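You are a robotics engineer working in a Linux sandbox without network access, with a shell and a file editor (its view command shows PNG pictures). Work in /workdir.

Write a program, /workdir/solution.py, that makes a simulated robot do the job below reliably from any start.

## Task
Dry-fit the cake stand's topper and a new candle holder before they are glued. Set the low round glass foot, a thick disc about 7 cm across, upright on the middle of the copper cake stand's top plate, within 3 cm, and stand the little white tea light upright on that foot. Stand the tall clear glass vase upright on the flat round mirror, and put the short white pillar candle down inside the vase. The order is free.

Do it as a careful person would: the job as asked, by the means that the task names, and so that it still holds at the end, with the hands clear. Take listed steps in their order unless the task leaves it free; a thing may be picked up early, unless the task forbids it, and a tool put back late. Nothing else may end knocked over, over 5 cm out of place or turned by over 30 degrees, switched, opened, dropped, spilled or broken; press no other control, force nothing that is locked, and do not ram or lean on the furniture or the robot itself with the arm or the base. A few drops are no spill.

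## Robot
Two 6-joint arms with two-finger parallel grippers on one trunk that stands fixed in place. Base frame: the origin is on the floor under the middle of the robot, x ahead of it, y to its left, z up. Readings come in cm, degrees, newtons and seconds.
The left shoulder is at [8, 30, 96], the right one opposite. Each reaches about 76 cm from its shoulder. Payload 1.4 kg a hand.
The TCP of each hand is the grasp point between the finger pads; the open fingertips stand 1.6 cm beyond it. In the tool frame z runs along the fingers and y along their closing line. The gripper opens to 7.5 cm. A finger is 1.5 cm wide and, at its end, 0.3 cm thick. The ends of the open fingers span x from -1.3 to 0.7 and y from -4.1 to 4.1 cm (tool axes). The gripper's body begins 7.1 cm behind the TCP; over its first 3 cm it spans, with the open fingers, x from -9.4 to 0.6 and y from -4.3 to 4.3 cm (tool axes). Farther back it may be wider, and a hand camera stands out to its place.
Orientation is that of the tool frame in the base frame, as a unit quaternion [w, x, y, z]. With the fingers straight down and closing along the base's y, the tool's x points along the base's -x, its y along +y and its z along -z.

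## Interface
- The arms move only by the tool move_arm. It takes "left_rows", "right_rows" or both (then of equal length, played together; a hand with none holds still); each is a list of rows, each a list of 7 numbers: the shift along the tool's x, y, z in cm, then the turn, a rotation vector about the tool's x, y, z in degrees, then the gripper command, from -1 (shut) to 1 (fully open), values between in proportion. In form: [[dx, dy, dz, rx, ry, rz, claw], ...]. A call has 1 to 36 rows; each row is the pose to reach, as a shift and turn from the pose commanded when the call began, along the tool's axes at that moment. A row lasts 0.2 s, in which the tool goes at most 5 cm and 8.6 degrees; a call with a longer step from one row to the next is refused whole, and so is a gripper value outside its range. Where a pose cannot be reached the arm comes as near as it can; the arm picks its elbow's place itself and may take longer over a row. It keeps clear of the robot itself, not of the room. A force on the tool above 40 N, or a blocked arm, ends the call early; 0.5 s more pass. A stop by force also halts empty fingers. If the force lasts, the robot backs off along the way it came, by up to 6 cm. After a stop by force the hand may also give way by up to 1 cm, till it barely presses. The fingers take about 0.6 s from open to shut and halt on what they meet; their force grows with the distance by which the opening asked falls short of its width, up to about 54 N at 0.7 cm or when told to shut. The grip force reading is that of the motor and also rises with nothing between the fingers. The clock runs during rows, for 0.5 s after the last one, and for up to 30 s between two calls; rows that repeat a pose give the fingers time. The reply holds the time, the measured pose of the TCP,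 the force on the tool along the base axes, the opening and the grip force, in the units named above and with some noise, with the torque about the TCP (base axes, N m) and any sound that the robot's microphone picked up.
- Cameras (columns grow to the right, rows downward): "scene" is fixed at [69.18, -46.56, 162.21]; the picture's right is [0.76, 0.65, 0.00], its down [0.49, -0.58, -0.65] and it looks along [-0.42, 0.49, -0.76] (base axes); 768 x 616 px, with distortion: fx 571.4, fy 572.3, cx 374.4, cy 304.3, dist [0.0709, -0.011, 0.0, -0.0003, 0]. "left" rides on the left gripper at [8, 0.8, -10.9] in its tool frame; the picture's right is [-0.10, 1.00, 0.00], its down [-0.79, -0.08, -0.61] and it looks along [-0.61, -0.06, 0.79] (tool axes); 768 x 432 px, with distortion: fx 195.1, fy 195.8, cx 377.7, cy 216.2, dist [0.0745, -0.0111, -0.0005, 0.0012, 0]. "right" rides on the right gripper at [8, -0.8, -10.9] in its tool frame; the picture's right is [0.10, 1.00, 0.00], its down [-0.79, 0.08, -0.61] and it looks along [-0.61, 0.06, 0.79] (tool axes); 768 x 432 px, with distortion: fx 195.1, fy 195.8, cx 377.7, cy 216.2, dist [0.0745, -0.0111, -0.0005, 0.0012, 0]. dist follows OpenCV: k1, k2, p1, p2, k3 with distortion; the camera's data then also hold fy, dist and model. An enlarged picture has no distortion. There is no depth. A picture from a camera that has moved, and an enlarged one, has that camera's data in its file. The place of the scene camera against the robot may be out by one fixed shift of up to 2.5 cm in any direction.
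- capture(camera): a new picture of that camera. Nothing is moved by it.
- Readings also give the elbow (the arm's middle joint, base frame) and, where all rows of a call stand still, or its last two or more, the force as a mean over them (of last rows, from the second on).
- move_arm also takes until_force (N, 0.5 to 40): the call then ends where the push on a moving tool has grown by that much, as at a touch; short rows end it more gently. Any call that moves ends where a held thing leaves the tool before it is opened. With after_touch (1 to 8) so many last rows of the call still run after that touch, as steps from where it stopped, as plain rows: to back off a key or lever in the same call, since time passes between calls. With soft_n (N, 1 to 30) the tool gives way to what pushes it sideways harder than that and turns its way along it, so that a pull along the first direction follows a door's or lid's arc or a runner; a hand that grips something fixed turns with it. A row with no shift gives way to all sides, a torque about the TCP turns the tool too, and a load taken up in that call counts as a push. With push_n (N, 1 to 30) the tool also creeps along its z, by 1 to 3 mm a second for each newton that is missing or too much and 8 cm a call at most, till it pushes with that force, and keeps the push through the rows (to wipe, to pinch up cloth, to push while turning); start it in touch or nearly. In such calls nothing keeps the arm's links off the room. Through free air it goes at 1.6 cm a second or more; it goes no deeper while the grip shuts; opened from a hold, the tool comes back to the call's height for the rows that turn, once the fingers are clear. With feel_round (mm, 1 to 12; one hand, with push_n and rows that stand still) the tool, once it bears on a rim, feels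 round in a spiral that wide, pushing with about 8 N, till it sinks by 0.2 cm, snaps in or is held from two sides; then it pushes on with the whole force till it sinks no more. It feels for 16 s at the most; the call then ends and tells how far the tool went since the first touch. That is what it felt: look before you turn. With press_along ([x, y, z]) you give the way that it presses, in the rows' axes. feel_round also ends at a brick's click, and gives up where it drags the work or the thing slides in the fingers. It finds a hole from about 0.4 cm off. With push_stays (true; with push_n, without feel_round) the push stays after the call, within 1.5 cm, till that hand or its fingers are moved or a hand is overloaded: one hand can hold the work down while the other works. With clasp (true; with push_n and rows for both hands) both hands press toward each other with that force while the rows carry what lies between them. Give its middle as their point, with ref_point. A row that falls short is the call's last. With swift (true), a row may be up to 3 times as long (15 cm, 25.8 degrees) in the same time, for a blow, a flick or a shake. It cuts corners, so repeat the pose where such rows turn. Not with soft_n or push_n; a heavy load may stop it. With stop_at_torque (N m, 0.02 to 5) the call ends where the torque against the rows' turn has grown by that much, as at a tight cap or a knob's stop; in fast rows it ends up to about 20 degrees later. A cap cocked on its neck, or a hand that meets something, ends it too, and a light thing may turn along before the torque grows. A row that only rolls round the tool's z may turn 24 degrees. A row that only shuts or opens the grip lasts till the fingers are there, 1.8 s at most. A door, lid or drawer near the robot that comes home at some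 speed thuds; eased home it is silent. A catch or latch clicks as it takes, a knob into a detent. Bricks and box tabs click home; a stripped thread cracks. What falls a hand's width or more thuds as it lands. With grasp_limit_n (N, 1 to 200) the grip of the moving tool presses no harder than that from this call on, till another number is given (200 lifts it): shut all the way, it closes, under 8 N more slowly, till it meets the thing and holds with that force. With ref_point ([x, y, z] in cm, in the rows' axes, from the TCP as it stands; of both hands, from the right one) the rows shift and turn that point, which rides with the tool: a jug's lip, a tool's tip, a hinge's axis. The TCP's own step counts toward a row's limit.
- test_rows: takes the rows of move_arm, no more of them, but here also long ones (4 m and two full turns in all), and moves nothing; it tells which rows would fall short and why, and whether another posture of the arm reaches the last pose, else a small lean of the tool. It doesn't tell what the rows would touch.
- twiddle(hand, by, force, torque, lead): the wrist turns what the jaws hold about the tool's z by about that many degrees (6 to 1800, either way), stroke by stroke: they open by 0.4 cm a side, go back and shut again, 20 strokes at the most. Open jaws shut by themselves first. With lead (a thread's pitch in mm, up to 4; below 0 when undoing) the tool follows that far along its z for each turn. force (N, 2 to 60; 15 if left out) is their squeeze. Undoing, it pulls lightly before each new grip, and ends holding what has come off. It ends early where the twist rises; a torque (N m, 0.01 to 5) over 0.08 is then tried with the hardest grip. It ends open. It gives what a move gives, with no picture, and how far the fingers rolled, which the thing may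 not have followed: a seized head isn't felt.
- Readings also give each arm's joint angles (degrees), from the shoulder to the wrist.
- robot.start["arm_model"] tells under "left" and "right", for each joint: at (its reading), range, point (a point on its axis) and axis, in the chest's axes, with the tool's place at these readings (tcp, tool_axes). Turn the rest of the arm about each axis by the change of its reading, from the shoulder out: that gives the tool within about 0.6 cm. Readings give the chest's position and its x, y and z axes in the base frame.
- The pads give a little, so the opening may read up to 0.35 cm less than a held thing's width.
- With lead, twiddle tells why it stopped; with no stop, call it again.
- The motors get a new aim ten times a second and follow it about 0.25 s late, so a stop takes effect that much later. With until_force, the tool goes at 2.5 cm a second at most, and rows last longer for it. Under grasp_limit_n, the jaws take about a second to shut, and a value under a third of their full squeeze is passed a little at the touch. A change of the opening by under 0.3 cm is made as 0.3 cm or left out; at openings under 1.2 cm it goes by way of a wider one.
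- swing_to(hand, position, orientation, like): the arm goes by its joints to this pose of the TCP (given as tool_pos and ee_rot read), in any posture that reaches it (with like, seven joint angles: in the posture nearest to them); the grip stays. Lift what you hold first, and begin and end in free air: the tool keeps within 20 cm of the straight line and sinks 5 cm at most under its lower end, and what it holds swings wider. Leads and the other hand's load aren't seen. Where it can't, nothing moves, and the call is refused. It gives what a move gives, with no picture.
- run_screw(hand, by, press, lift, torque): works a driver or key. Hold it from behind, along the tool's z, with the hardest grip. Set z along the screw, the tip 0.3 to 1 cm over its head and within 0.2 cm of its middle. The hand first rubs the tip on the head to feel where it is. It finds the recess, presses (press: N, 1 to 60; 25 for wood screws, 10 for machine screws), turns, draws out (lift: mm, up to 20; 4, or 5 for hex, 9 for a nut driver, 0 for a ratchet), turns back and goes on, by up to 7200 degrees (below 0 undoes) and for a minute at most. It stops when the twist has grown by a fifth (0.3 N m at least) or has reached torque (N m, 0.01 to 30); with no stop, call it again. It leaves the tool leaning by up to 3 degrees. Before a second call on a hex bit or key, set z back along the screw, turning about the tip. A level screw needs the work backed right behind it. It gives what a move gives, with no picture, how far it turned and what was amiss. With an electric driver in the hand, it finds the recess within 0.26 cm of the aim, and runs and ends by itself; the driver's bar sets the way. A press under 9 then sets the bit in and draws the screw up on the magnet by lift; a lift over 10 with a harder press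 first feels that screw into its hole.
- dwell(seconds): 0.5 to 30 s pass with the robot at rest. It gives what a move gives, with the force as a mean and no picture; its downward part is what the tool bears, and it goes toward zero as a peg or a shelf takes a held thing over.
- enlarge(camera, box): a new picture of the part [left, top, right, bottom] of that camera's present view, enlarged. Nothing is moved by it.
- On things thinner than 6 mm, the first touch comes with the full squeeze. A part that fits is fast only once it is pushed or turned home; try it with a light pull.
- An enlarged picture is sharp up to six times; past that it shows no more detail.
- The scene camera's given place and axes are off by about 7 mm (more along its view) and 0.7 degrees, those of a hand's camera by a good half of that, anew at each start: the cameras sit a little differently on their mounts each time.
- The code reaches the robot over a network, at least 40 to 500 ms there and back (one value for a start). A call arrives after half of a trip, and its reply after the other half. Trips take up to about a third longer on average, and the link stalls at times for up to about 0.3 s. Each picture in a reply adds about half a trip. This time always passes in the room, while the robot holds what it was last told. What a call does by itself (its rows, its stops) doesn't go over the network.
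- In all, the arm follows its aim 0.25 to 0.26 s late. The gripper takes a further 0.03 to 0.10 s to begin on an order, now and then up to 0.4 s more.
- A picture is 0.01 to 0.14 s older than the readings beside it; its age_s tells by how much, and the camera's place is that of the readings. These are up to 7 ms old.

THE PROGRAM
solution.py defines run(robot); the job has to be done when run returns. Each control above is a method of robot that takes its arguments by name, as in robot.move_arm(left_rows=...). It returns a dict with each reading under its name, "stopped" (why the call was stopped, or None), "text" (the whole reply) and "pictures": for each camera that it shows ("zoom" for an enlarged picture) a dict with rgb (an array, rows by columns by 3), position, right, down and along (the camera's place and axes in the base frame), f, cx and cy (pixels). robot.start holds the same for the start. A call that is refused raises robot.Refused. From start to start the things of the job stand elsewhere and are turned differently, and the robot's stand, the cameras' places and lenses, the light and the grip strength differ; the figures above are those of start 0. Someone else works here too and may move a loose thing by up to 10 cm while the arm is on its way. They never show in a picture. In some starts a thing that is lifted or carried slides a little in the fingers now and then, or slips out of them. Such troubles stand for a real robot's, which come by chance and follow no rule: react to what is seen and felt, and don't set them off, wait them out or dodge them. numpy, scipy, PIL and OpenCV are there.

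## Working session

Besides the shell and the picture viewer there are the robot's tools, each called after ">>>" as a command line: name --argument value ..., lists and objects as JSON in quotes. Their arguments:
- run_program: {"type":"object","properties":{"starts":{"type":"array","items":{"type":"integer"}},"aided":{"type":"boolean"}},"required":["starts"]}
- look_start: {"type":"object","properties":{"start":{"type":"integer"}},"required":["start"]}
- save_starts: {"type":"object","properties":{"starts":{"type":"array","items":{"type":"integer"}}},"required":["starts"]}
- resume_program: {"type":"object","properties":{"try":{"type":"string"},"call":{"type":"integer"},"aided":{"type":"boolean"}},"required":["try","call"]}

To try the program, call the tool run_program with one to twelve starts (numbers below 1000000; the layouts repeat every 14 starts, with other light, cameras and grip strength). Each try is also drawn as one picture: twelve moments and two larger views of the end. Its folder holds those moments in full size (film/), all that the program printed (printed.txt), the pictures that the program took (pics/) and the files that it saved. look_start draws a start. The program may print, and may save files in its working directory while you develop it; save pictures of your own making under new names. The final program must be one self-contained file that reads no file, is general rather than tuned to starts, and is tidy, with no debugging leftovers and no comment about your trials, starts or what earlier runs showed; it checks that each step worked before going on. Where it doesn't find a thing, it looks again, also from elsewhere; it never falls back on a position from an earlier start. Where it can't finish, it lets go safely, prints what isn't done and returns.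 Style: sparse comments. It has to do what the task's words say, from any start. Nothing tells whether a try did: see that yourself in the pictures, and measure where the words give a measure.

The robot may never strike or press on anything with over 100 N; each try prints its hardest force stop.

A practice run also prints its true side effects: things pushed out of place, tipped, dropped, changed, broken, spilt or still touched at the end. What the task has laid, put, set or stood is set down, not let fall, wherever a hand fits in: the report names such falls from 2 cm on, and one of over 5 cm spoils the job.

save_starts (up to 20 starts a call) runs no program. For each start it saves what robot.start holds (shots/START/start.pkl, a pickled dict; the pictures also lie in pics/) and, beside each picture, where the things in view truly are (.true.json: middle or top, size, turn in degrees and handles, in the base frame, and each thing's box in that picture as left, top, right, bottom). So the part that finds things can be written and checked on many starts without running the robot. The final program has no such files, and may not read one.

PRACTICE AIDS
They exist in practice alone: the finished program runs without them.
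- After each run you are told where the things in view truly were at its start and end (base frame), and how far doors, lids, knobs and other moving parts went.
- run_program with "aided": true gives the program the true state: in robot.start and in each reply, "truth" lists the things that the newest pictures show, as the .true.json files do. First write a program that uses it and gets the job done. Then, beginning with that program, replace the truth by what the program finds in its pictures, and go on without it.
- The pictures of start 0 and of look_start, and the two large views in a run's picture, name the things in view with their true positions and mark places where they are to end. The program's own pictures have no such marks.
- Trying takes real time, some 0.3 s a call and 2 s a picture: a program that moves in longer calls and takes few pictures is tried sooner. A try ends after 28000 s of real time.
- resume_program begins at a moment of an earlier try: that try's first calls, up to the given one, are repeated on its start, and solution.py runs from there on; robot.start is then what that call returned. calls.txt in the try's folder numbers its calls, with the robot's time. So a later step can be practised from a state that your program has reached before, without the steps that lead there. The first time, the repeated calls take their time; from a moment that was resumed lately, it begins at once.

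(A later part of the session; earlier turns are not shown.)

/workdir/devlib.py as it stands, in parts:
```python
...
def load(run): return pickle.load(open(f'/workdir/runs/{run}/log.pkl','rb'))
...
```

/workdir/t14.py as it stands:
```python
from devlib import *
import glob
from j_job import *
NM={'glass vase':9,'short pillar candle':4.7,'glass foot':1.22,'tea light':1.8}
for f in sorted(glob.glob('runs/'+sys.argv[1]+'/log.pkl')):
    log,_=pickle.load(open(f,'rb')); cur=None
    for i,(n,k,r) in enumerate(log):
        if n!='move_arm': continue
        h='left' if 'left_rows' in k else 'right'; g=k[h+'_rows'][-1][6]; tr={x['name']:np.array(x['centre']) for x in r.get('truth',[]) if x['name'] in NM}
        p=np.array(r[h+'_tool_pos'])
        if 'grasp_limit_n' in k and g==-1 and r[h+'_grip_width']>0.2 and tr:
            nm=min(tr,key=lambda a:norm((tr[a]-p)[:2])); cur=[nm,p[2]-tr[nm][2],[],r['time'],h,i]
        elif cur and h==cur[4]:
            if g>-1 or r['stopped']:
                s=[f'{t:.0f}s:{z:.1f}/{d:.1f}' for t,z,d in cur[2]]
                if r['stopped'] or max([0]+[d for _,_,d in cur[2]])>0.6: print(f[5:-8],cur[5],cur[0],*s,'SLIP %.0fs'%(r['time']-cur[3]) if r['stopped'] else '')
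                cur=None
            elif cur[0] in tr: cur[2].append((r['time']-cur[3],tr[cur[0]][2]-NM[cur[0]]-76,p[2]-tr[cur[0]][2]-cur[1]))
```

>>> run_program --starts '[98,99,100,101,102,103,104]'

```text
start 98: the program ran to its end; ended at 384 s after 233 calls; force stops 0; side effects: none; picture: runs/035_start98/film.png
truly, at the start (base frame, cm): glass foot middle [56.1, 13.5, 77.2], turned -151.0 degrees; cake stand's top plate top [38.3, 20.3, 97.6], turned -45.0 degrees; tea light middle [35.0, 1.8, 77.8], turned -157.0 degrees; glass foot's top top [56.1, 13.5, 78.5], turned -151.0 degrees; glass vase middle [50.8, -29.3, 85.0], turned 124.0 degrees; round mirror top [42.4, -7.1, 76.3], turned -45.0 degrees; short pillar candle middle [60.3, -2.8, 80.7], turned 132.0 degrees; glue gun switch middle [50.2, 37.4, 79.0], slid to 0.6 (shut 0.0, open 0.6); loaded glue stick middle [46.7, 35.7, 77.6], slid to 0.0 (shut 0.0, open 9.6); glue gun middle [55.2, 39.2, 77.3], turned -9.0 degrees; glue gun trigger middle [53.2, 38.8, 77.3], turned to -0.0 degrees (shut 0.0, open 17.0); cake stand middle [38.4, 20.1, 87.5], turned -45.0 degrees; short candle holder middle [64.5, 27.9, 85.8], turned -25.0 degrees; wire stand middle [59.3, 35.8, 77.4], turned to -0.0 degrees (shut 0.0, open 75.0); tall candle holder middle [65.1, 36.9, 87.8], turned -5.0 degrees; ribbon spool middle [70.6, 21.2, 78.9], turned -45.0 degrees
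truly, at the end (base frame, cm): glass foot middle [38.6, 20.5, 98.9], turned 159.0 degrees; cake stand's top plate top [38.3, 20.3, 97.6], turned -45.0 degrees; tea light middle [38.2, 20.7, 101.9], turned 126.0 degrees; glass foot's top top [38.6, 20.5, 100.1], turned 159.0 degrees; glass vase middle [42.2, -7.2, 85.3], turned 146.0 degrees; round mirror top [42.4, -7.1, 76.3], turned -45.0 degrees; short pillar candle middle [42.2, -7.5, 81.9], turned 109.0 degrees; cake stand middle [38.4, 20.1, 87.5], turned -45.0 degrees; loaded glue stick middle [46.7, 35.7, 77.6], slid to 0.0 (shut 0.0, open 9.6); glue gun switch middle [50.2, 37.4, 79.0], slid to 0.6 (shut 0.0, open 0.6); glue gun middle [55.2, 39.2, 77.3], turned -9.0 degrees; glue gun trigger middle [53.2, 38.8, 77.3], turned to -0.0 degrees (shut 0.0, open 17.0)
truly, parts that move: glue gun switch slides from 0 (shut) to 6 (open) mm: 6 at the start, 6 to 6 on the way, 6 at the end; loaded glue stick slides from 0 (shut) to 96 (open) mm: 0 at the start, 0 to 0 on the way, 0 at the end; glue gun trigger turns from 0 (shut) to 17 (open) degrees: -0 at the start, -0 to -0 on the way, -0 at the end; wire stand turns from 0 (shut) to 75 (open) degrees: -0 at the start, -0 to -0 on the way, -0 at the end

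start 99: the program ran to its end; ended at 315 s after 243 calls; force stops 0; side effects: none; picture: runs/035_start99/film.png
truly, at the start (base frame, cm): glass foot middle [55.1, 13.5, 77.2], turned -59.0 degrees; cake stand's top plate top [38.3, 20.3, 97.6], turned -45.0 degrees; tea light middle [36.2, 2.5, 77.8], turned 53.0 degrees; glass foot's top top [55.1, 13.5, 78.5], turned -59.0 degrees; glass vase middle [52.4, -14.6, 85.0], turned 148.0 degrees; round mirror top [42.4, -7.1, 76.3], turned -45.0 degrees; short pillar candle middle [63.4, -6.9, 80.7], turned -137.0 degrees; glue gun switch middle [50.2, 37.4, 79.0], slid to 0.6 (shut 0.0, open 0.6); loaded glue stick middle [46.7, 35.7, 77.6], slid to 0.0 (shut 0.0, open 9.6); glue gun middle [55.2, 39.2, 77.3], turned -9.0 degrees; glue gun trigger middle [53.2, 38.8, 77.3], turned to -0.0 degrees (shut 0.0, open 17.0); cake stand middle [38.4, 20.1, 87.5], turned -45.0 degrees; short candle holder middle [64.5, 27.9, 85.8], turned -25.0 degrees; wire stand middle [59.3, 35.8, 77.4], turned to -0.0 degrees (shut 0.0, open 75.0); tall candle holder middle [65.1, 36.9, 87.8], turned -5.0 degrees; ribbon spool middle [70.6, 21.2, 78.9], turned -45.0 degrees
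truly, at the end (base frame, cm): glass foot middle [38.5, 20.5, 98.9], turned -108.0 degrees; cake stand's top plate top [38.3, 20.3, 97.6], turned -45.0 degrees; tea light middle [37.6, 20.9, 101.9], turned -12.0 degrees; glass foot's top top [38.5, 20.5, 100.1], turned -108.0 degrees; glass vase middle [42.1, -6.9, 85.3], turned 163.0 degrees; round mirror top [42.4, -7.1, 76.3], turned -45.0 degrees; short pillar candle middle [42.6, -6.7, 81.9], turned -141.0 degrees; cake stand middle [38.4, 20.1, 87.5], turned -45.0 degrees; loaded glue stick middle [46.7, 35.7, 77.6], slid to 0.0 (shut 0.0, open 9.6); glue gun middle [55.2, 39.2, 77.3], turned -9.0 degrees; glue gun trigger middle [53.2, 38.8, 77.3], turned to -0.0 degrees (shut 0.0, open 17.0)
truly, parts that move: glue gun switch slides from 0 (shut) to 6 (open) mm: 6 at the start, 6 to 6 on the way, 6 at the end; loaded glue stick slides from 0 (shut) to 96 (open) mm: 0 at the start, 0 to 0 on the way, 0 at the end; glue gun trigger turns from 0 (shut) to 17 (open) degrees: -0 at the start, -0 to -0 on the way, -0 at the end; wire stand turns from 0 (shut) to 75 (open) degrees: -0 at the start, -0 to -0 on the way, -0 at the end

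start 100: the program ran to its end; ended at 299 s after 259 calls; force stops 0; side effects: none; picture: runs/035_start100/film.png
truly, at the start (base frame, cm): glass foot middle [54.5, 6.9, 77.2], turned -6.0 degrees; cake stand's top plate top [38.4, 20.4, 97.6], turned -46.0 degrees; tea light middle [29.1, -3.8, 77.8], turned 120.0 degrees; glass foot's top top [54.5, 6.9, 78.5], turned -6.0 degrees; glass vase middle [47.2, -23.5, 85.0], turned 8.0 degrees; round mirror top [42.4, -7.1, 76.3], turned -45.0 degrees; short pillar candle middle [64.3, -7.7, 80.7], turned -53.0 degrees; cake stand middle [38.5, 20.2, 87.5], turned -46.0 degrees; loaded glue stick middle [46.7, 35.7, 77.6], slid to 0.0 (shut 0.0, open 9.6); glue gun middle [55.2, 39.2, 77.3], turned -9.0 degrees; glue gun trigger middle [53.2, 38.8, 77.3], turned to -0.0 degrees (shut 0.0, open 17.0); wire stand middle [59.3, 35.8, 77.4], turned to -0.0 degrees (shut 0.0, open 75.0); short candle holder middle [64.5, 27.9, 85.8], turned -25.0 degrees; bead trim middle [41.9, 7.0, 77.2]; tall candle holder middle [65.1, 36.9, 87.8], turned -5.0 degrees; round mirror middle [42.4, -7.1, 76.1], turned -45.0 degrees
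truly, at the end (base frame, cm): glass foot middle [38.5, 20.7, 98.9], turned -36.0 degrees; cake stand's top plate top [38.4, 20.4, 97.6], turned -46.0 degrees; tea light middle [38.1, 20.6, 101.9], turned 160.0 degrees; glass foot's top top [38.5, 20.7, 100.1], turned -36.0 degrees; glass vase middle [42.1, -7.5, 85.3], turned 39.0 degrees; round mirror top [42.4, -7.1, 76.3], turned -45.0 degrees; short pillar candle middle [42.2, -7.4, 81.9], turned -51.0 degrees; cake stand middle [38.5, 20.2, 87.5], turned -46.0 degrees; loaded glue stick middle [46.7, 35.7, 77.6], slid to 0.0 (shut 0.0, open 9.6); glue gun switch middle [50.2, 37.4, 79.0], slid to 0.6 (shut 0.0, open 0.6)
truly, parts that move: loaded glue stick slides from 0 (shut) to 96 (open) mm: 0 at the start, 0 to 0 on the way, 0 at the end; glue gun trigger turns from 0 (shut) to 17 (open) degrees: -0 at the start, -0 to -0 on the way, -0 at the end; wire stand turns from 0 (shut) to 75 (open) degrees: -0 at the start, -0 to -0 on the way, -0 at the end; glue gun switch slides from 0 (shut) to 6 (open) mm: 6 at the start, 6 to 6 on the way, 6 at the end

start 101: the simulator could not run this start; take another

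start 102: the program ran to its end; ended at 278 s after 212 calls; force stops 0; side effects: none; picture: runs/035_start102/film.png
truly, at the start (base frame, cm): glass foot middle [46.5, 4.7, 77.2], turned -144.0 degrees; cake stand's top plate top [34.8, 16.8, 97.6], turned -45.0 degrees; tea light middle [33.3, -2.1, 77.8], turned 149.0 degrees; glass foot's top top [46.5, 4.7, 78.5], turned -144.0 degrees; glass vase middle [49.8, -29.3, 85.0], turned -37.0 degrees; round mirror top [38.9, -10.6, 76.3], turned -45.0 degrees; short pillar candle middle [53.2, -3.5, 80.7], turned -127.0 degrees; loaded glue stick middle [43.2, 32.2, 77.6], slid to 0.0 (shut 0.0, open 9.6); glue gun switch middle [46.7, 33.8, 79.0], slid to 0.6 (shut 0.0, open 0.6); cake stand middle [34.9, 16.6, 87.5], turned -45.0 degrees; glue gun middle [51.6, 35.7, 77.3], turned -9.0 degrees; glue gun trigger middle [49.7, 35.2, 77.3], turned to -0.0 degrees (shut 0.0, open 17.0); wire stand middle [55.8, 32.2, 77.4], turned to -0.0 degrees (shut 0.0, open 75.0); tall candle holder middle [61.5, 33.4, 87.8], turned -5.0 degrees; short candle holder middle [60.9, 24.4, 85.8], turned -25.0 degrees; round mirror middle [38.9, -10.6, 76.1], turned -45.0 degrees
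truly, at the end (base frame, cm): glass foot middle [35.2, 17.5, 98.9], turned 165.0 degrees; cake stand's top plate top [34.8, 16.8, 97.6], turned -45.0 degrees; tea light middle [34.8, 17.5, 101.9], turned 171.0 degrees; glass foot's top top [35.2, 17.5, 100.1], turned 165.0 degrees; glass vase middle [38.3, -10.7, 85.3], turned -11.0 degrees; round mirror top [38.9, -10.6, 76.3], turned -45.0 degrees; short pillar candle middle [38.8, -10.8, 81.9], turned -156.0 degrees; cake stand middle [34.9, 16.6, 87.5], turned -45.0 degrees; loaded glue stick middle [43.2, 32.2, 77.6], slid to 0.0 (shut 0.0, open 9.6); glue gun middle [51.6, 35.7, 77.3], turned -9.0 degrees; glue gun trigger middle [49.7, 35.2, 77.3], turned to -0.0 degrees (shut 0.0, open 17.0)
truly, parts that move: loaded glue stick slides from 0 (shut) to 96 (open) mm: 0 at the start, 0 to 0 on the way, 0 at the end; glue gun switch slides from 0 (shut) to 6 (open) mm: 6 at the start, 6 to 6 on the way, 6 at the end; glue gun trigger turns from 0 (shut) to 17 (open) degrees: -0 at the start, -0 to -0 on the way, -0 at the end; wire stand turns from 0 (shut) to 75 (open) degrees: -0 at the start, -0 to -0 on the way, -0 at the end

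start 103: the program ran to its end; ended at 492 s after 351 calls; force stops 0; side effects: glue gun was pushed out of place; vase foot was dropped, not set down; glass foot was let fall 8 cm into its place; picture: runs/035_start103/film.png
truly, at the start (base frame, cm): glass foot middle [58.6, 10.4, 77.2], turned 44.0 degrees; cake stand's top plate top [41.9, 16.8, 97.6], turned -45.0 degrees; tea light middle [34.9, -7.8, 77.8], turned -156.0 degrees; glass foot's top top [58.6, 10.4, 78.5], turned 44.0 degrees; glass vase middle [59.4, -23.5, 85.0], turned 35.0 degrees; round mirror top [46.0, -10.6, 76.3], turned -45.0 degrees; short pillar candle middle [61.8, 0.3, 80.7], turned 42.0 degrees; cake stand middle [41.9, 16.6, 87.5], turned -45.0 degrees; loaded glue stick middle [50.2, 32.2, 77.6], slid to 0.0 (shut 0.0, open 9.6); round mirror middle [46.0, -10.6, 76.1], turned -45.0 degrees; glue gun middle [58.7, 35.7, 77.3], turned -9.0 degrees; glue gun trigger middle [56.8, 35.2, 77.3], turned to -0.0 degrees (shut 0.0, open 17.0); bead trim middle [45.4, 3.5, 77.2]; wire stand middle [62.9, 32.2, 77.4], turned to -0.0 degrees (shut 0.0, open 75.0); short candle holder middle [68.0, 24.4, 85.8], turned -25.0 degrees; tall candle holder middle [68.6, 33.4, 87.8], turned -5.0 degrees
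truly, at the end (base frame, cm): glass foot middle [43.4, 16.1, 98.9], turned 94.0 degrees; cake stand's top plate top [41.9, 16.8, 97.6], turned -45.0 degrees; tea light middle [43.5, 16.2, 101.9], turned -120.0 degrees; glass foot's top top [43.4, 16.1, 100.1], turned 94.0 degrees; glass vase middle [46.5, -11.1, 85.3], turned 58.0 degrees; round mirror top [46.0, -10.6, 76.3], turned -45.0 degrees; short pillar candle middle [47.2, -11.4, 81.9], turned 78.0 degrees; cake stand middle [41.9, 16.6, 87.5], turned -45.0 degrees
truly, parts that move: loaded glue stick slides from 0 (shut) to 96 (open) mm: 0 at the start, 0 to 0 on the way, 0 at the end; glue gun trigger turns from 0 (shut) to 17 (open) degrees: -0 at the start, -0 to -0 on the way, -0 at the end; wire stand turns from 0 (shut) to 75 (open) degrees: -0 at the start, -0 to -0 on the way, 0 at the end; glue gun switch slides from 0 (shut) to 6 (open) mm: 6 at the start, 6 to 6 on the way, 6 at the end
the left arm was stopped

start 104: the program ran to its end; ended at 617 s after 489 calls; force stops 0; side effects: none; picture: runs/035_start104/film.png
truly, at the start (base frame, cm): glass foot middle [50.3, 9.1, 77.2], turned -112.0 degrees; cake stand's top plate top [39.1, 20.7, 97.6], turned -60.0 degrees; tea light middle [31.8, -3.5, 77.8], turned -45.0 degrees; glass foot's top top [50.3, 9.1, 78.5], turned -112.0 degrees; glass vase middle [50.9, -27.0, 85.0], turned 173.0 degrees; round mirror top [42.4, -7.1, 76.3], turned -45.0 degrees; short pillar candle middle [63.7, 12.4, 80.7], turned -153.0 degrees; cake stand middle [39.1, 20.5, 87.5], turned -60.0 degrees; loaded glue stick middle [46.7, 35.7, 77.6], slid to 0.0 (shut 0.0, open 9.6); glue gun switch middle [50.2, 37.4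, 79.0], slid to 0.6 (shut 0.0, open 0.6); glue gun middle [55.2, 39.2, 77.3], turned -9.0 degrees; glue gun trigger middle [53.2, 38.8, 77.3], turned to -0.0 degrees (shut 0.0, open 17.0); wire stand middle [59.3, 35.8, 77.4], turned to -0.0 degrees (shut 0.0, open 75.0); short candle holder middle [64.5, 27.9, 85.8], turned -25.0 degrees; bead trim middle [42.3, 7.5, 77.2]; tall candle holder middle [65.1, 36.9, 87.8], turned -5.0 degrees
truly, at the end (base frame, cm): glass foot middle [39.2, 20.7, 98.9], turned -140.0 degrees; cake stand's top plate top [39.1, 20.7, 97.6], turned -60.0 degrees; tea light middle [39.0, 20.7, 101.9], turned -14.0 degrees; glass foot's top top [39.2, 20.7, 100.1], turned -140.0 degrees; glass vase middle [42.7, -7.0, 85.3], turned -165.0 degrees; round mirror top [42.4, -7.1, 76.3], turned -45.0 degrees; short pillar candle middle [42.4, -7.3, 81.9], turned -156.0 degrees; cake stand middle [39.1, 20.4, 87.5], turned -60.0 degrees; loaded glue stick middle [46.7, 35.7, 77.6], slid to 0.0 (shut 0.0, open 9.6); glue gun switch middle [50.2, 37.4, 79.0], slid to 0.6 (shut 0.0, open 0.6); glue gun middle [55.2, 39.2, 77.3], turned -9.0 degrees; glue gun trigger middle [53.2, 38.8, 77.3], turned to -0.0 degrees (shut 0.0, open 17.0)
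truly, parts that move: loaded glue stick slides from 0 (shut) to 96 (open) mm: 0 at the start, 0 to 0 on the way, 0 at the end; glue gun switch slides from 0 (shut) to 6 (open) mm: 6 at the start, 6 to 6 on the way, 6 at the end; glue gun trigger turns from 0 (shut) to 17 (open) degrees: -0 at the start, -0 to -0 on the way, -0 at the end; wire stand turns from 0 (shut) to 75 (open) degrees: -0 at the start, -0 to -0 on the way, -0 at the end
the left arm was stopped
the right arm was stopped
the left arm was stopped
```

View /workdir/runs/035_start103/film.png

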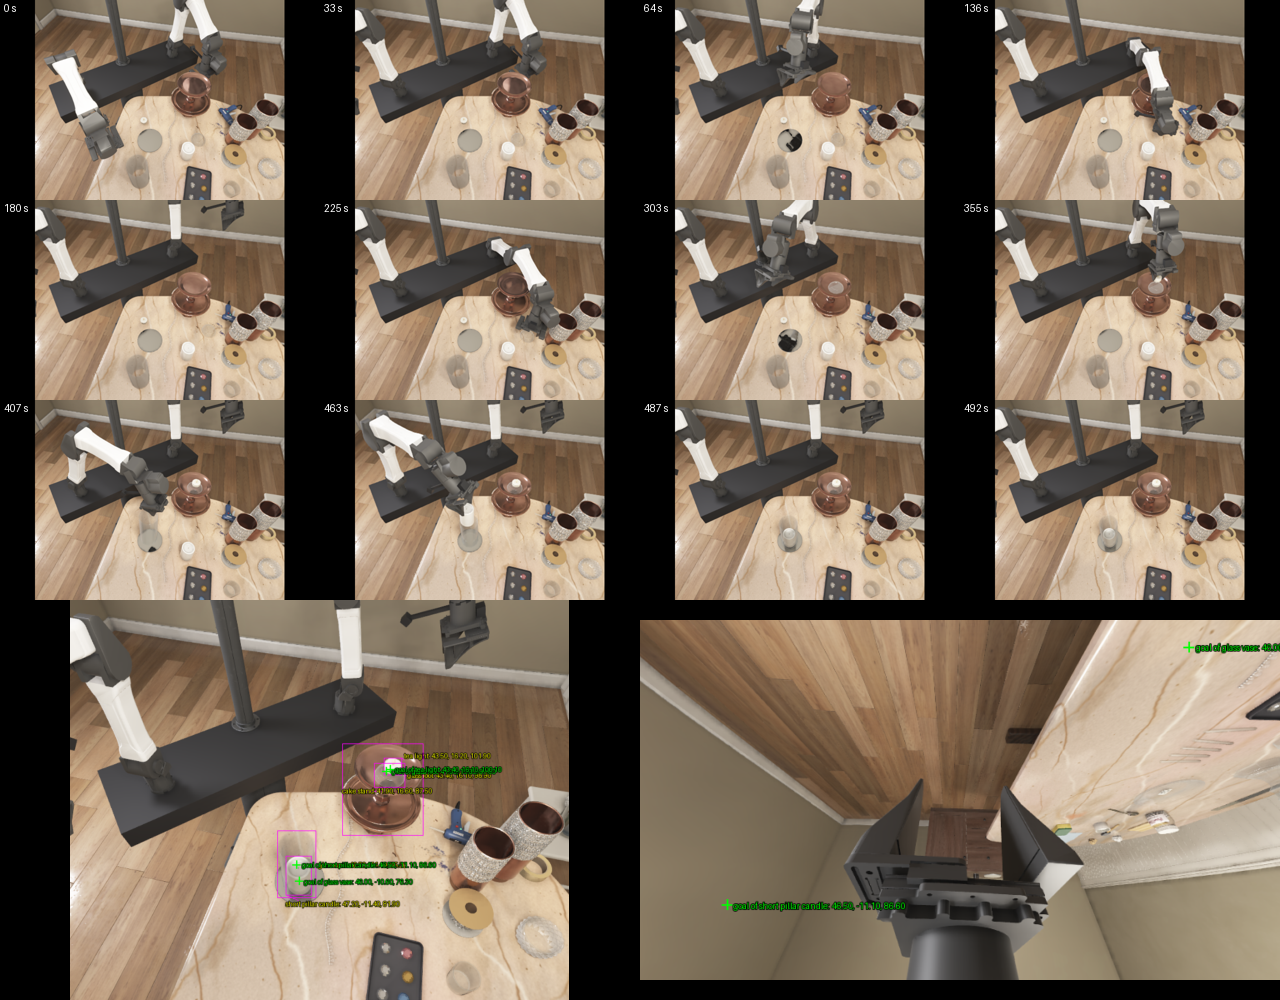

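```bash
cd /workdir; ls runs/035_start103 runs/035_start103/film; ls runs/035_start103/pics | wc -l; head -c 1200 runs/035_start103/calls.txt; echo; grep -n -i -E "stop|left the|thud|heard" runs/035_start103/calls.txt | cut -c1-250 | head; cmp solution.py /tmp/sol_v1.py && echo same
```

```text
runs/035_start103:
calls.txt
film
film.png
pics
printed.txt
solution.py

runs/035_start103/film:
00_0s.png
01_33s.png
02_64s.png
03_136s.png
04_180s.png
05_225s.png
06_303s.png
07_355s.png
08_407s.png
09_463s.png
10_487s.png
11_492s.png
476
1 1.5 s move_arm
2 2.5 s move_arm
3 5.3 s move_arm
4 6.9 s move_arm
5 9.8 s move_arm
6 10.0 s capture
7 10.4 s enlarge
8 10.7 s enlarge
9 11.1 s enlarge
10 11.4 s enlarge
11 11.9 s enlarge
12 14.8 s move_arm
13 15.0 s capture
14 15.3 s enlarge
15 15.7 s enlarge
16 16.1 s enlarge
17 16.4 s enlarge
18 16.9 s enlarge
19 20.7 s move_arm
20 21.0 s capture
21 21.3 s enlarge
22 21.7 s enlarge
23 22.0 s enlarge
24 22.3 s enlarge
25 22.8 s enlarge
26 25.6 s move_arm
27 25.9 s capture
28 26.2 s enlarge
29 26.6 s enlarge
30 26.9 s enlarge
31 27.2 s enlarge
32 27.7 s enlarge
33 33.2 s move_arm
34 33.9 s capture
35 34.3 s enlarge
36 34.6 s enlarge
37 35.0 s enlarge
38 35.3 s enlarge
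39 35.6 s enlarge
40 36.0 s enlarge
41 43.5 s move_arm
42 45.6 s move_arm
43 48.8 s move_arm
44 50.5 s move_arm
45 53.5 s move_arm
46 53.7 s capture
47 54.0 s enlarge
48 54.4 s enlarge
49 54.8 s enlarge
50 55.1 s enlarge
51 55.5 s enlarge
52 58.2 s move_arm
53 58.4 s capture
54 58.8 s enlarge
55 59.1 s enlarge
56 59.4 s enlarge
57 59.8 s enlarge
58 60.2 s enlarge
59 63.7 s move_arm
60 63.9 s capture
61 64.3 s enlarge
62 64.6 s enlarge
63 65.0 s enlarge
64 65.3 s enlarge
65 65.8 s enlarge
66 68.0 s move_arm
67 68.3 s
same
```

```bash
cd /workdir && sed -n 85,250p runs/035_start103/calls.txt | awk '{printf "%s:%s:%s ", $1,$2,substr($4,1,3)}'; echo; ls runs/035_start103/pics | grep png | awk '{printf "%s ", $1}' | cut -c1-4000 | sed 's/.png//g'; cat mont.py
```

```text
85:121.1:enl 86:121.5:cap 87:121.8:enl 88:122.4:enl 89:122.8:enl 90:123.1:enl 91:123.5:enl 92:123.9:cap 93:124.2:enl 94:124.6:enl 95:124.9:enl 96:125.3:enl 97:125.6:enl 98:126.0:enl 99:135.7:mov 100:142.6:mov 101:149.2:mov 102:149.4:cap 103:150.0:enl 104:150.4:cap 105:150.7:enl 106:151.3:cap 107:151.7:enl 108:152.1:enl 109:152.5:enl 110:152.8:enl 111:153.2:enl 112:153.5:enl 113:156.4:mov 114:158.4:mov 115:161.3:mov 116:163.7:mov 117:163.9:cap 118:164.6:enl 119:164.9:cap 120:165.2:enl 121:172.8:mov 122:180.1:mov 123:185.4:mov 124:185.6:cap 125:186.3:enl 126:186.6:cap 127:187.0:enl 128:187.5:cap 129:187.9:enl 130:188.2:enl 131:188.6:enl 132:188.9:enl 133:189.3:enl 134:189.6:enl 135:192.7:mov 136:194.9:mov 137:197.2:mov 138:199.6:mov 139:199.8:cap 140:200.4:enl 141:200.8:cap 142:201.1:enl 143:208.9:mov 144:210.7:mov 145:217.3:mov 146:223.6:mov 147:223.8:cap 148:224.8:enl 149:225.1:cap 150:225.5:enl 151:226.1:cap 152:226.4:enl 153:226.8:enl 154:227.1:enl 155:227.5:enl 156:227.8:enl 157:228.2:enl 158:231.4:mov 159:233.9:mov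 160:235.3:mov 161:238.1:mov 162:239.8:mov 163:246.7:mov 164:248.0:mov 165:249.5:mov 166:253.7:mov 167:254.8:mov 168:259.0:mov 169:259.2:cap 170:260.0:enl 171:260.4:enl 172:260.7:enl 173:261.1:enl 174:264.3:mov 175:264.5:cap 176:265.3:enl 177:265.7:enl 178:266.0:enl 179:266.4:enl 180:269.9:mov 181:270.2:cap 182:271.0:enl 183:271.3:enl 184:271.7:enl 185:272.1:enl 186:275.2:mov 187:275.4:cap 188:276.3:enl 189:276.6:enl 190:277.0:enl 191:277.3:enl 192:283.3:mov 193:287.9:mov 194:288.1:cap 195:288.9:enl 196:289.3:enl 197:289.6:enl 198:289.9:enl 199:292.7:mov 200:292.9:cap 201:293.7:enl 202:294.0:enl 203:294.4:enl 204:294.7:enl 205:298.8:mov 206:299.1:cap 207:299.9:enl 208:300.2:enl 209:300.6:enl 210:300.9:enl 211:303.2:mov 212:303.5:cap 213:304.3:enl 214:304.6:enl 215:305.0:enl 216:305.3:enl 217:311.6:mov 218:311.9:cap 219:312.2:enl 220:312.6:enl 221:312.9:enl 222:313.3:enl 223:313.6:enl 224:314.0:enl 225:323.6:mov 226:330.6:mov 227:330.8:cap 228:331.4:enl 229:331.8:cap 230:332.2:enl 231:332.8:cap 232:333.1:enl 233:333.4:enl 234:333.8:enl 235:334.1:enl 236:334.6:enl 237:334.9:enl 238:338.0:mov 239:339.0:mov 240:341.4:mov 241:343.5:mov 242:345.9:mov 243:346.8:mov 244:353.5:mov 245:353.7:cap 246:354.5:enl 247:354.9:cap 248:355.3:enl 249:355.9:cap 250:356.3:enl 
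000_left 000_right 000_scene 007_right 008_zoom 010_zoom 011_zoom 012_zoom 013_zoom 015_right 016_zoom 017_zoom 019_zoom 020_zoom 021_zoom 024_right 025_zoom 026_zoom 027_zoom 028_zoom 029_zoom 031_right 033_zoom 034_zoom 035_zoom 036_zoom 037_zoom 040_scene 041_zoom 042_zoom 043_zoom 044_zoom 045_zoom 046_zoom 054_left 055_zoom 057_zoom 058_zoom 059_zoom 060_zoom 062_left 063_zoom 064_zoom 066_zoom 067_zoom 068_zoom 070_left 071_zoom 073_zoom 074_zoom 075_zoom 076_zoom 078_left 079_zoom 080_zoom 081_zoom 083_zoom 084_zoom 087_scene 088_zoom 089_zoom 090_zoom 091_zoom 092_zoom 093_zoom 099_left 100_zoom 101_scene 102_zoom 103_zoom 104_zoom 105_zoom 106_zoom 107_scene 108_zoom 109_zoom 110_zoom 111_zoom 112_zoom 113_zoom 119_left 120_zoom 121_scene 122_zoom 123_scene 124_zoom 125_zoom 126_zoom 127_zoom 128_zoom 129_zoom 135_left 136_zoom 137_scene 138_zoom 143_left 144_zoom 145_scene 146_zoom 147_scene 148_zoom 149_zoom 150_zoom 151_zoom 152_zoom 153_zoom 159_left 160_zoom 161_scene 162_zoom 168_left 169_zoom 170_scene 171_zoom 172_scene 173_zoom 174_zoom 175_zoom 176_zoom 177_zoom 178_zoom 192_right 193_zoom 194_zoom 195_zoom 196_zoom 198_right 199_zoom 200_zoom 201_zoom 202_zoom 205_right 206_zoom 207_zoom 208_zoom 209_zoom 211_right 212_zoom 213_zoom 214_zoom 215_zoom 219_left 220_zoom 221_zoom 222_zoom 223_zoom 225_left 226_zoom 227_zoom 228_zoom 229_zoom 231_left 232_zoom 233_zoom 234_zoom 235_zoom 238_left 239_zoom 240_zoom 241_zoom 242_zoom 244_scene 245_zoom 246_zoom 247_zoom 248_zoom 249_zoom 250_zoom 254_left 255_zoom 256_scene 257_zoom 258_scene 259_zoom 260_zoom 261_zoom 262_zoom 263_zoom 264_zoom 273_left 274_zoom 275_scene 276_zoom 277_scene 278_zoom 279_zoom 280_zoom 281_zoom 282_zoom 283_zoom 290_left 291_zoom 292_scene 293_zoom 297_right 298_zoom 299_scene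 300_zoom 301_scene 302_zoom 303_zoom 304_zoom 305_zoom 306_zoom 307_zoom 315_right 316_zoom 317_scene 318_zoom 319_scene 320_zoom 321_zoom 322_zoom 323_zoom 324_zoom 325_zoom 333_right 334_zoom 335_scene 336_zoom 340_right 341_zoom 342_scene 343_zoom 358_right 359_zoom 360_scene 361_zoom 368_right 369_zoom 370_scene 371_zoom 373_scene 374_zoom 375_scene 376_zoom 377_scene 378_zoom 
import sys,cv2,numpy as np
def mont(ims,out,cols=2,w=768):
    ims=[cv2.imread(i) if isinstance(i,str) else i for i in ims]
    ims=[cv2.resize(i,(w,int(i.shape[0]*w/i.shape[1])),interpolation=cv2.INTER_AREA if w<i.shape[1] else cv2.INTER_LINEAR) for i in ims]
    rows=[]
    for k in range(0,len(ims),cols):
        a=ims[k:k+cols]; h=max(i.shape[0] for i in a)
        a=[np.pad(i,((0,h-i.shape[0]),(0,0),(0,0))) for i in a]+[np.zeros((h,w,3),np.uint8)]*(cols-len(a))
        rows.append(np.hstack(a))
    cv2.imwrite(out,np.vstack(rows))
if __name__=='__main__':
    mont(sys.argv[4:],sys.argv[1],int(sys.argv[2]),int(sys.argv[3]))
```

```bash
cd /workdir && P=runs/035_start103/pics; python3 mont.py v/a.png 3 520 $P/119_left.png $P/135_left.png $P/143_left.png $P/159_left.png $P/168_left.png $P/219_left.png $P/123_scene.png $P/137_scene.png $P/147_scene.png $P/161_scene.png $P/172_scene.png $P/244_scene.png
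```

```text
(no output)
```

View /workdir/v/a.png

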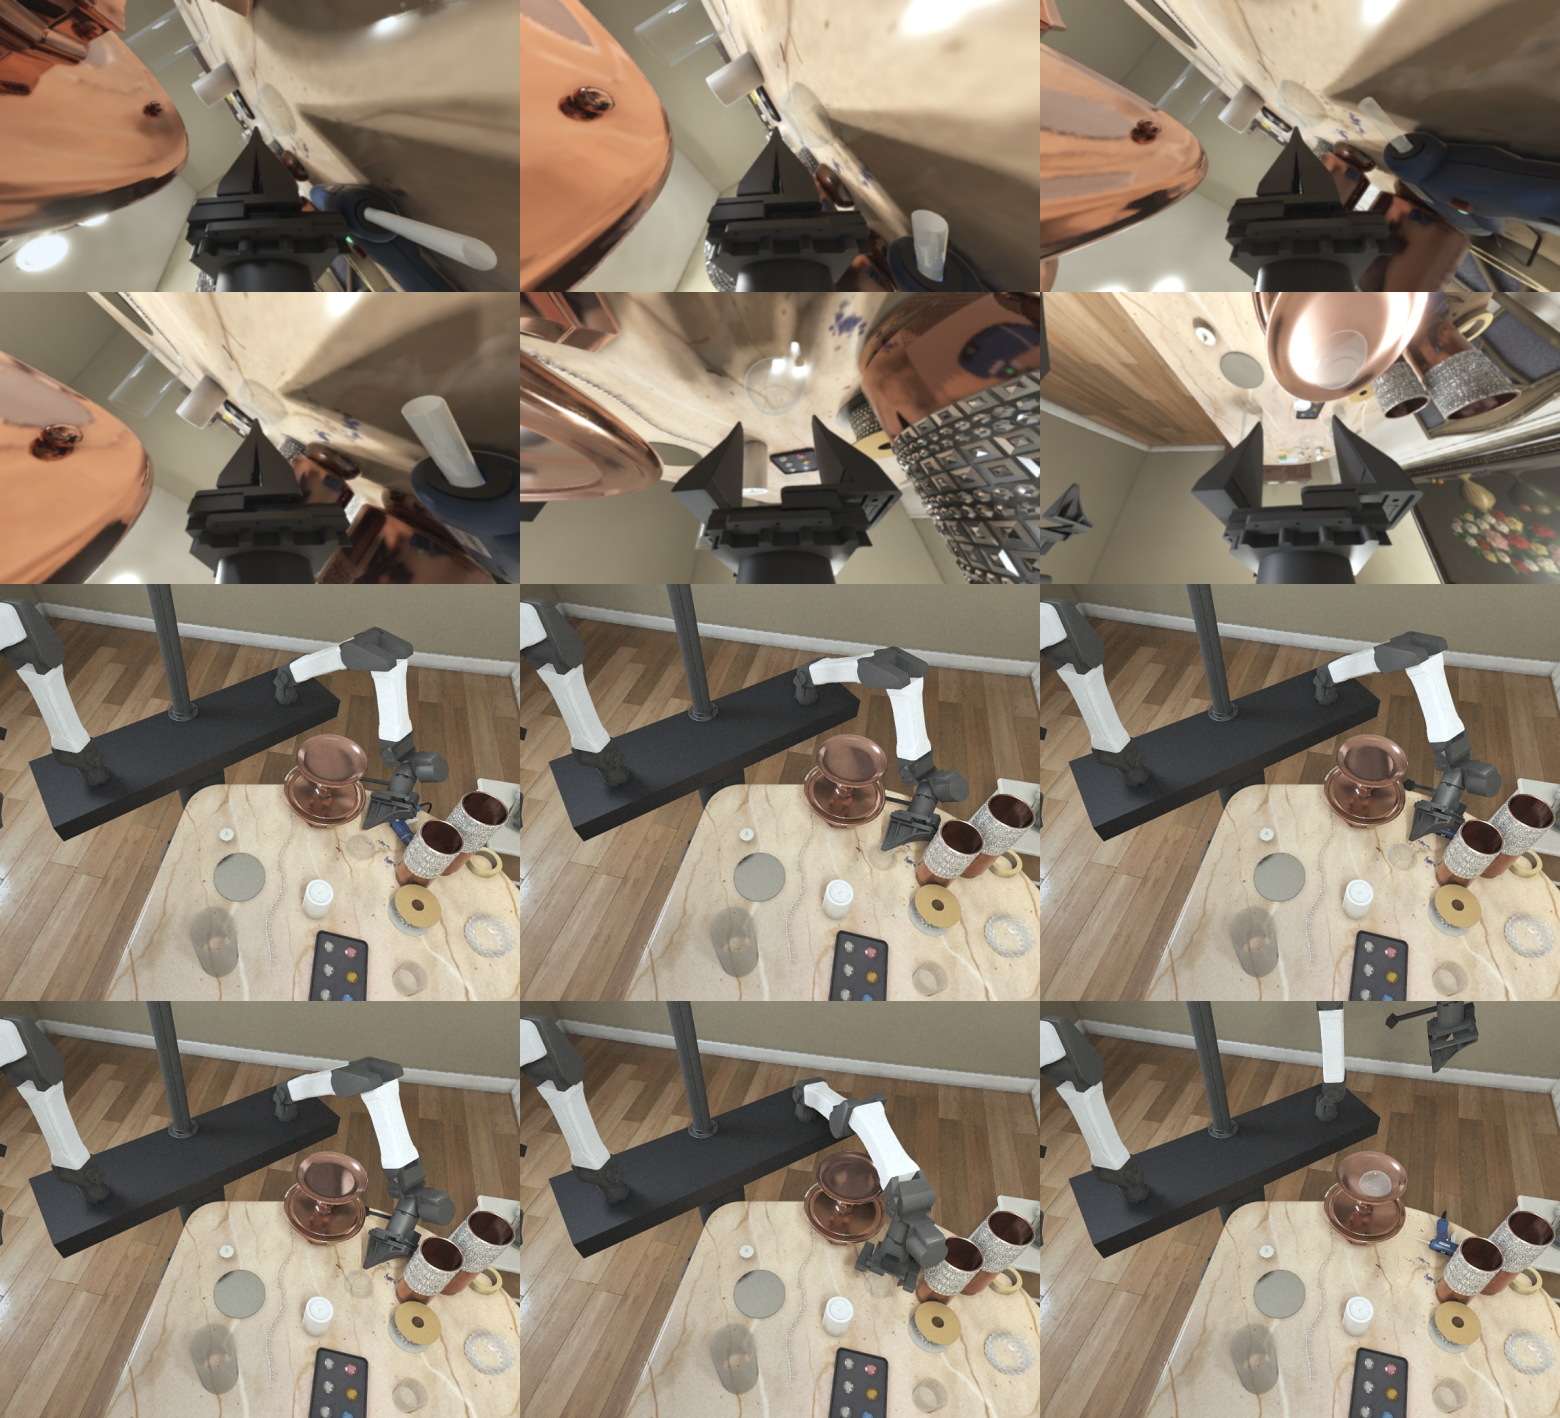

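```bash
cd /workdir && python3 t14.py '0[1-3]*' 2>&1 | cut -c1-190 | tail -60; ls runs | wc -l; ls dev; cat mkreplay.py
```

```text
Traceback (most recent call last):
  File "/workdir/t14.py", line 6, in <module>
    log,_=pickle.load(open(f,'rb')); cur=None
    ^^^^^
ValueError: too many values to unpack (expected 2)
72
endure.py
force.py
jam.py
raw.py
rec.py
s1.py
s2.py
s3.py
trace.py
from devlib import *
run,a,b,force=sys.argv[1],int(sys.argv[2]),int(sys.argv[3]),float(sys.argv[4]); chunk=int(sys.argv[5]) if len(sys.argv)>5 else 0
log,_=load(run); calls=[]
for n,k,r in log[a:b+1]:
    if n!='move_arm': continue
    k=dict(k)
    if 'grasp_limit_n' in k: k['grasp_limit_n']=force
    calls.append(k)
open('solution.py','w').write(f'''CALLS={calls!r}
def run(robot):
    for k in CALLS:
        r=robot.move_arm(**k); h='left' if 'left_rows' in k else 'right'
        print(r['time'],r[h+'_tool_pos'],r[h+'_grip_width'],r[h+'_grip_force'],[(x.get('centre'),x.get('tilt')) for x in r.get('truth',[]) if x['name']=='glass foot'],r['stopped'] or '')
        if r['stopped']: break
    for i in range(2):
        r=robot.dwell(seconds=2); print(r['time'],r[h+'_grip_width'],[(x.get('centre'),x.get('tilt')) for x in r.get('truth',[]) if x['name']=='glass foot'])
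''')
```

```bash
cd /workdir && cat devlib.py t9.py t16.py; python3 - <<'E'
import json,glob
for f in sorted(glob.glob('/workdir/shots/*/pics/000_scene.true.json'))[:1]:
    d=json.load(open(f)); d=d if isinstance(d,list) else d.get('things',d)
    for x in d:
        if 'glue' in x['name'] or 'wire' in x['name'] or 'foot' in x['name'] or 'cord' in x['name']: print(x)
E
ls shots
```

```text
import sys, json, glob, pickle
sys.path.insert(0,'/workdir/m')
import numpy as np
np.set_printoptions(linewidth=200,suppress=True,precision=2)
def layout(i):
    d={}
    for f in glob.glob(f'/workdir/shots/{i}/pics/*.true.json'):
        j=json.load(open(f)); j=j if isinstance(j,list) else j.get('things',j)
        for x in j: d[x['name']]=np.array(x.get('centre',x.get('top')))
    return d
class Stub:
    def __init__(s,i): s.start=pickle.load(open(f'/workdir/shots/{i}/start.pkl','rb'))
def load(run): return pickle.load(open(f'/workdir/runs/{run}/log.pkl','rb'))
def cmdtrace(log):
    """(call, hand, commanded joints, measured joints)"""
    from b_kin import solve_joints, shift, turn, Rotation
    def rd(r,h):
        T=shift(r[h+'_tool_pos']); T[:3,:3]=Rotation.from_quat(np.roll(r[h+'_ee_rot'],-1)).as_matrix(); return T
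    aim={h:rd(log[0][2],h) for h in ('left','right')}; out=[]
    for i,(n,kw,r) in enumerate(log):
        for h,b in (('left',np.array([6,30,96])),('right',np.array([6,-30,96]))):
            if h+'_rows' in kw:
                w=np.array(kw[h+'_rows'][-1]); aim[h]=aim[h]@shift(w[:3])@turn(np.radians(w[3:6]))
                out.append((i,h,np.degrees(solve_joints(b,aim[h])),np.degrees(solve_joints(b,rd(r,h))),aim[h][:3,3].copy(),r))
                if r['stopped']: aim[h]=rd(r,h)
    return out
def rq(r,h):
    q=np.array(r[h+'_joint angles'])[[0,1,3,4,5,6]]; q[4]-=90
    return q*([-1,1,1,1,-1,-1] if h=='left' else 1)
def mkview(v,pose,cover=()):
    from d_view import View
    return View({'rgb':v[0],'f':v[1][0],'cx':v[2][0],'cy':v[2][1]},pose,cover,small(v[3]) if len(v)>3 else 1)
class Start:
    def __init__(s,log): s.start=log[0][2]
NAMES=dict(stand="cake stand's top plate",mirror='round mirror',foot='glass foot',light='tea light',vase='glass vase',candle='short pillar candle')
SIZE=dict(stand=(10.2,23),mirror=(6.4,.3),foot=(3.6,2.5),light=(1.9,3.6),vase=(4.1,18),candle=(2.9,9.4))
def cached(n):
    c=pickle.load(open(f'/workdir/cache/{n}.pkl','rb'))
    c['views']=[mkview(*c['scene'])]+[mkview(*s) for s in c['shots']]
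    c['hv']={k:mkview(*v[0]) for k,v in c['hover'].items()}
    c['T']={k:np.r_[c['truth'][v][:2],76] for k,v in NAMES.items()}
    for k in OTHERS: c['T'][k]=other(n,k)
    return c
def crop(v,p,name,size=300,lines=(),gain=1,pad=1.5):
    import cv2
    from a_geom import grid
    r,h=SIZE[name]; P=v.project(p+grid([-1,1],[-1,1],[0,1]).reshape(-1,3)*[r+pad,r+pad,h]); m=(P.min(0)+P.max(0))/2; s=size/min(3000,(P.max(0)-P.min(0)).max())
    M=np.c_[np.eye(2)*s,size/2-m*s]; im=cv2.warpAffine(v.rgb[...,::-1],M,(size,size),flags=cv2.INTER_CUBIC)
    if gain!=1:
        med=np.median(im.reshape(-1,3),0); im=np.clip((im-med)*gain+150,0,255).astype(np.uint8)
    for L in lines:
        for q in v.project(L)*s+M[:,2]: cv2.circle(im,tuple(np.clip(q*16,-1e5,1e5).astype(int)),12,(0,200,0),-1,cv2.LINE_AA,4)
    return im
def things():
    from c_room import Thing
    return dict(stand=Thing('cake stand',[(4.4,0,21),(10.2,9.5,11.4),(8.1,21,22.9)],[(-.3,[(7.9,22.9)]),(-.3,[(9.7,11.2)])],21.6),
     mirror=Thing('round mirror',[(6.35,0,.3)],[(1,[(6.35,.3)])],.3),
     foot=Thing('glass foot',[(3.6,0,1.7),(2.2,1.7,2.45)],[(1,[(3.6,.25),(2.95,1.8),(2.1,2.5)]),(0,[(3.62,.06)])],2.45),
     light=Thing('tea light',[(1.9,0,1.7),(.5,1.7,3.6)],[(.5,[(1.9,.2),(1.9,1.8)]),(1,[(1.9,1.8)]),(.5,[(1.6,1.8)])]),
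     vase=Thing('glass vase',[(4.1,0,18)],[(1,[(4.1,.1),(4.1,18)]),(.5,[(3.7,.7)]),(0,[(4,18)])],.9),
     candle=Thing('short pillar candle',[(2.9,0,9.4)],[(1,[(2.9,.2),(2.9,9.1)]),(1,[(2.88,9.1)]),(.5,[(1.95,8.7)])]),
     short=Thing('short holder',[(4.4,0,19.7)],[(-1,[(3.95,19.6)]),(.5,[(4.25,8.9),(4.25,19.5)])]),
     tall=Thing('tall holder',[(4.4,0,23.7)],[(-1,[(3.95,23.6)]),(.5,[(4.25,12.9),(4.25,23.5)])]),
     spool=Thing('spool',[(4.8,0,5.9)],[(-.5,[(4.7,5.8)]),(-.5,[(1.25,5.8)]),(.5,[(4.75,.1)])]))
def gauged(n,p):
    x=pickle.load(open('/workdir/cache/gauge.pkl','rb'))[n]
    return np.r_[(p[:2]-[45,0])@np.array([[1,x[2]],[-x[2],1]])+[45,0]+x[:2],76]
OTHERS=dict(short='short candle holder',tall='tall candle holder',spool='ribbon spool')
SIZE.update(short=(4.3,19.6),tall=(4.3,23.6),spool=(4.7,5.8))
def other(n,name):
    L=layout(n); L0=layout(0)
    return np.r_[(L0[OTHERS[name]]-L0['round mirror']+L['round mirror'])[:2],76]
def unpack(p):
    import cv2
    from d_view import View
    rgb=cv2.imdecode(p[0],1); return View({'rgb':rgb,'f':p[1][0],'fy':p[1][1],'cx':p[2][0],'cy':p[2][1],'dist':p[3]},p[5],p[6],1 if p[4] is None else small(p[4] if p[4].dtype==bool else cv2.imdecode(p[4],0)))
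def overlay(v,thing,pose,size=400,pad=1.5,gain=1,show=True):
    import cv2
    from h_find import strokes,grid,apply
    r=thing.radius+pad; P=v.project(apply(pose,grid([-r,r],[-r,r],[0,thing.height]).reshape(-1,3))).clip(0,v.size); m=(P.min(0)+P.max(0))/2; s=size/max(10,(P.max(0)-P.min(0)).max())
    M=np.c_[np.eye(2)*s,size/2-m*s]; im=cv2.warpAffine(v.rgb[...,::-1],M,(size,size),flags=cv2.INTER_CUBIC)
    if gain!=1:
        med=np.median(im.reshape(-1,3),0); im=np.clip((im-med)*gain+150,0,255).astype(np.uint8)
    if show:
        L=strokes(thing.outline,pose[None],v.eye,12)[0][0]
        for q,ok in zip(v.project(L)*s+M[:,2],v.shows(L)): cv2.circle(im,tuple(np.clip(q*16,-1e5,1e5).astype(int)),16,(0,200,0) if ok else (0,0,255),-1,cv2.LINE_AA,4)
    return im

def small(m):
    import cv2
    return 1 if m is None else cv2.erode(cv2.resize(m.astype(np.float32),(320,240)),None)>0.5
from t6 import *
import f_plan
tot=[]
def oh(m):
    s=m.grasp[:3,:3]@f_plan.FINGER_SIDES.T; return np.degrees(np.arctan2(m.push/norm(m.push)@s,Z@s)).max()
for n in map(int,sys.argv[2:]):
    room,arms=setup(n); t=getattr(room,sys.argv[1]); p0=t.place.copy()
    room.vase.pose=shift(room.mirror.top); room.candle.pose=shift(room.vase.top)
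    out=[]
    if t is room.light: room.foot.pose=shift(room.stand.top)
    for a in np.arange(0,360,20):
        p=p0+7*np.array([np.cos(np.radians(a)),np.sin(np.radians(a)),0]); t.pose=shift(p)
        if not free(room,t,p): continue
        if best_move(arms,t).cost<np.inf: tot.append([1,1]); continue
        m=best_push(arms,t); tot.append([0,m.arm is not None])
        out.append(f'{a}:'+(f'{m.cost:.0f}{m.arm.hand[0]}{norm(m.push):.0f}/{np.degrees(np.arccos(-m.grasp[2,2])):.0f}/{oh(m):.0f}' if m.arm else 'X'))
    print(n,*out,flush=True)
print(np.mean(tot,0))
from t6 import *
for n in range(14):
    room,arms=setup(n); out=[]
    while room.undone():
        m=next_move(arms,room); out.append(f'{m.thing.name[-6:]} {m.arm.hand[0] if m.arm else "X"} {m.cost:.1f} p{np.degrees(-np.arcsin(m.grasp[2,0])):.0f}'); m.thing.pose=shift(room.goals[m.thing].top)
    print(n,' | '.join(out))
{'name': 'glass foot', 'centre': [56.1, 13.5, 77.2], 'size': [7.2, 7.2, 2.4], 'yaw': -151.0, 'tilt': 0, 'foot_top_z': [76.0, 78.5], 'box': [519, 373, 561, 410]}
{'name': "glass foot's top", 'top': [56.1, 13.5, 78.5], 'size': [4.0, 4.0], 'yaw': -151.0}
{'name': 'glue gun switch', 'centre': [50.2, 37.4, 79.0], 'handles': [[50.2, 37.4, 79.2]], 'moves': 'slides', 'axis': [0.99, -0.16, -0.01], 'now': 0.6, 'shut_open': [0.0, 0.6]}
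{'name': 'loaded glue stick', 'centre': [46.7, 35.7, 77.6], 'moves': 'slides', 'axis': [0.99, -0.16, -0.01], 'now': 0.0, 'shut_open': [0.0, 9.6], 'box': [541, 278, 556, 290]}
{'name': 'glue gun', 'centre': [55.2, 39.2, 77.3], 'size': [13.8, 12.5, 3.0], 'yaw': -9.0, 'tilt': 4, 'foot_top_z': [75.4, 79.2], 'box': [556, 290, 614, 331]}
{'name': 'glue gun trigger', 'centre': [53.2, 38.8, 77.3], 'handles': [[54.0, 39.8, 77.2]], 'moves': 'turns', 'axis': [0.02, 0.06, 1.0], 'pivot': [52.8, 36.3, 77.5], 'now': -0.0, 'shut_open': [0.0, 17.0], 'box': [587, 291, 602, 300]}
{'name': 'wire stand', 'centre': [59.3, 35.8, 77.4], 'handles': [[60.9, 35.8, 77.4]], 'moves': 'turns', 'axis': [0.02, 0.06, 1.0], 'pivot': [57.3, 35.4, 77.4], 'now': -0.0, 'shut_open': [0.0, 75.0]}
0
1
10
11
12
13
14
15
16
18
19
2
3
4
5
6
7
8
9
```

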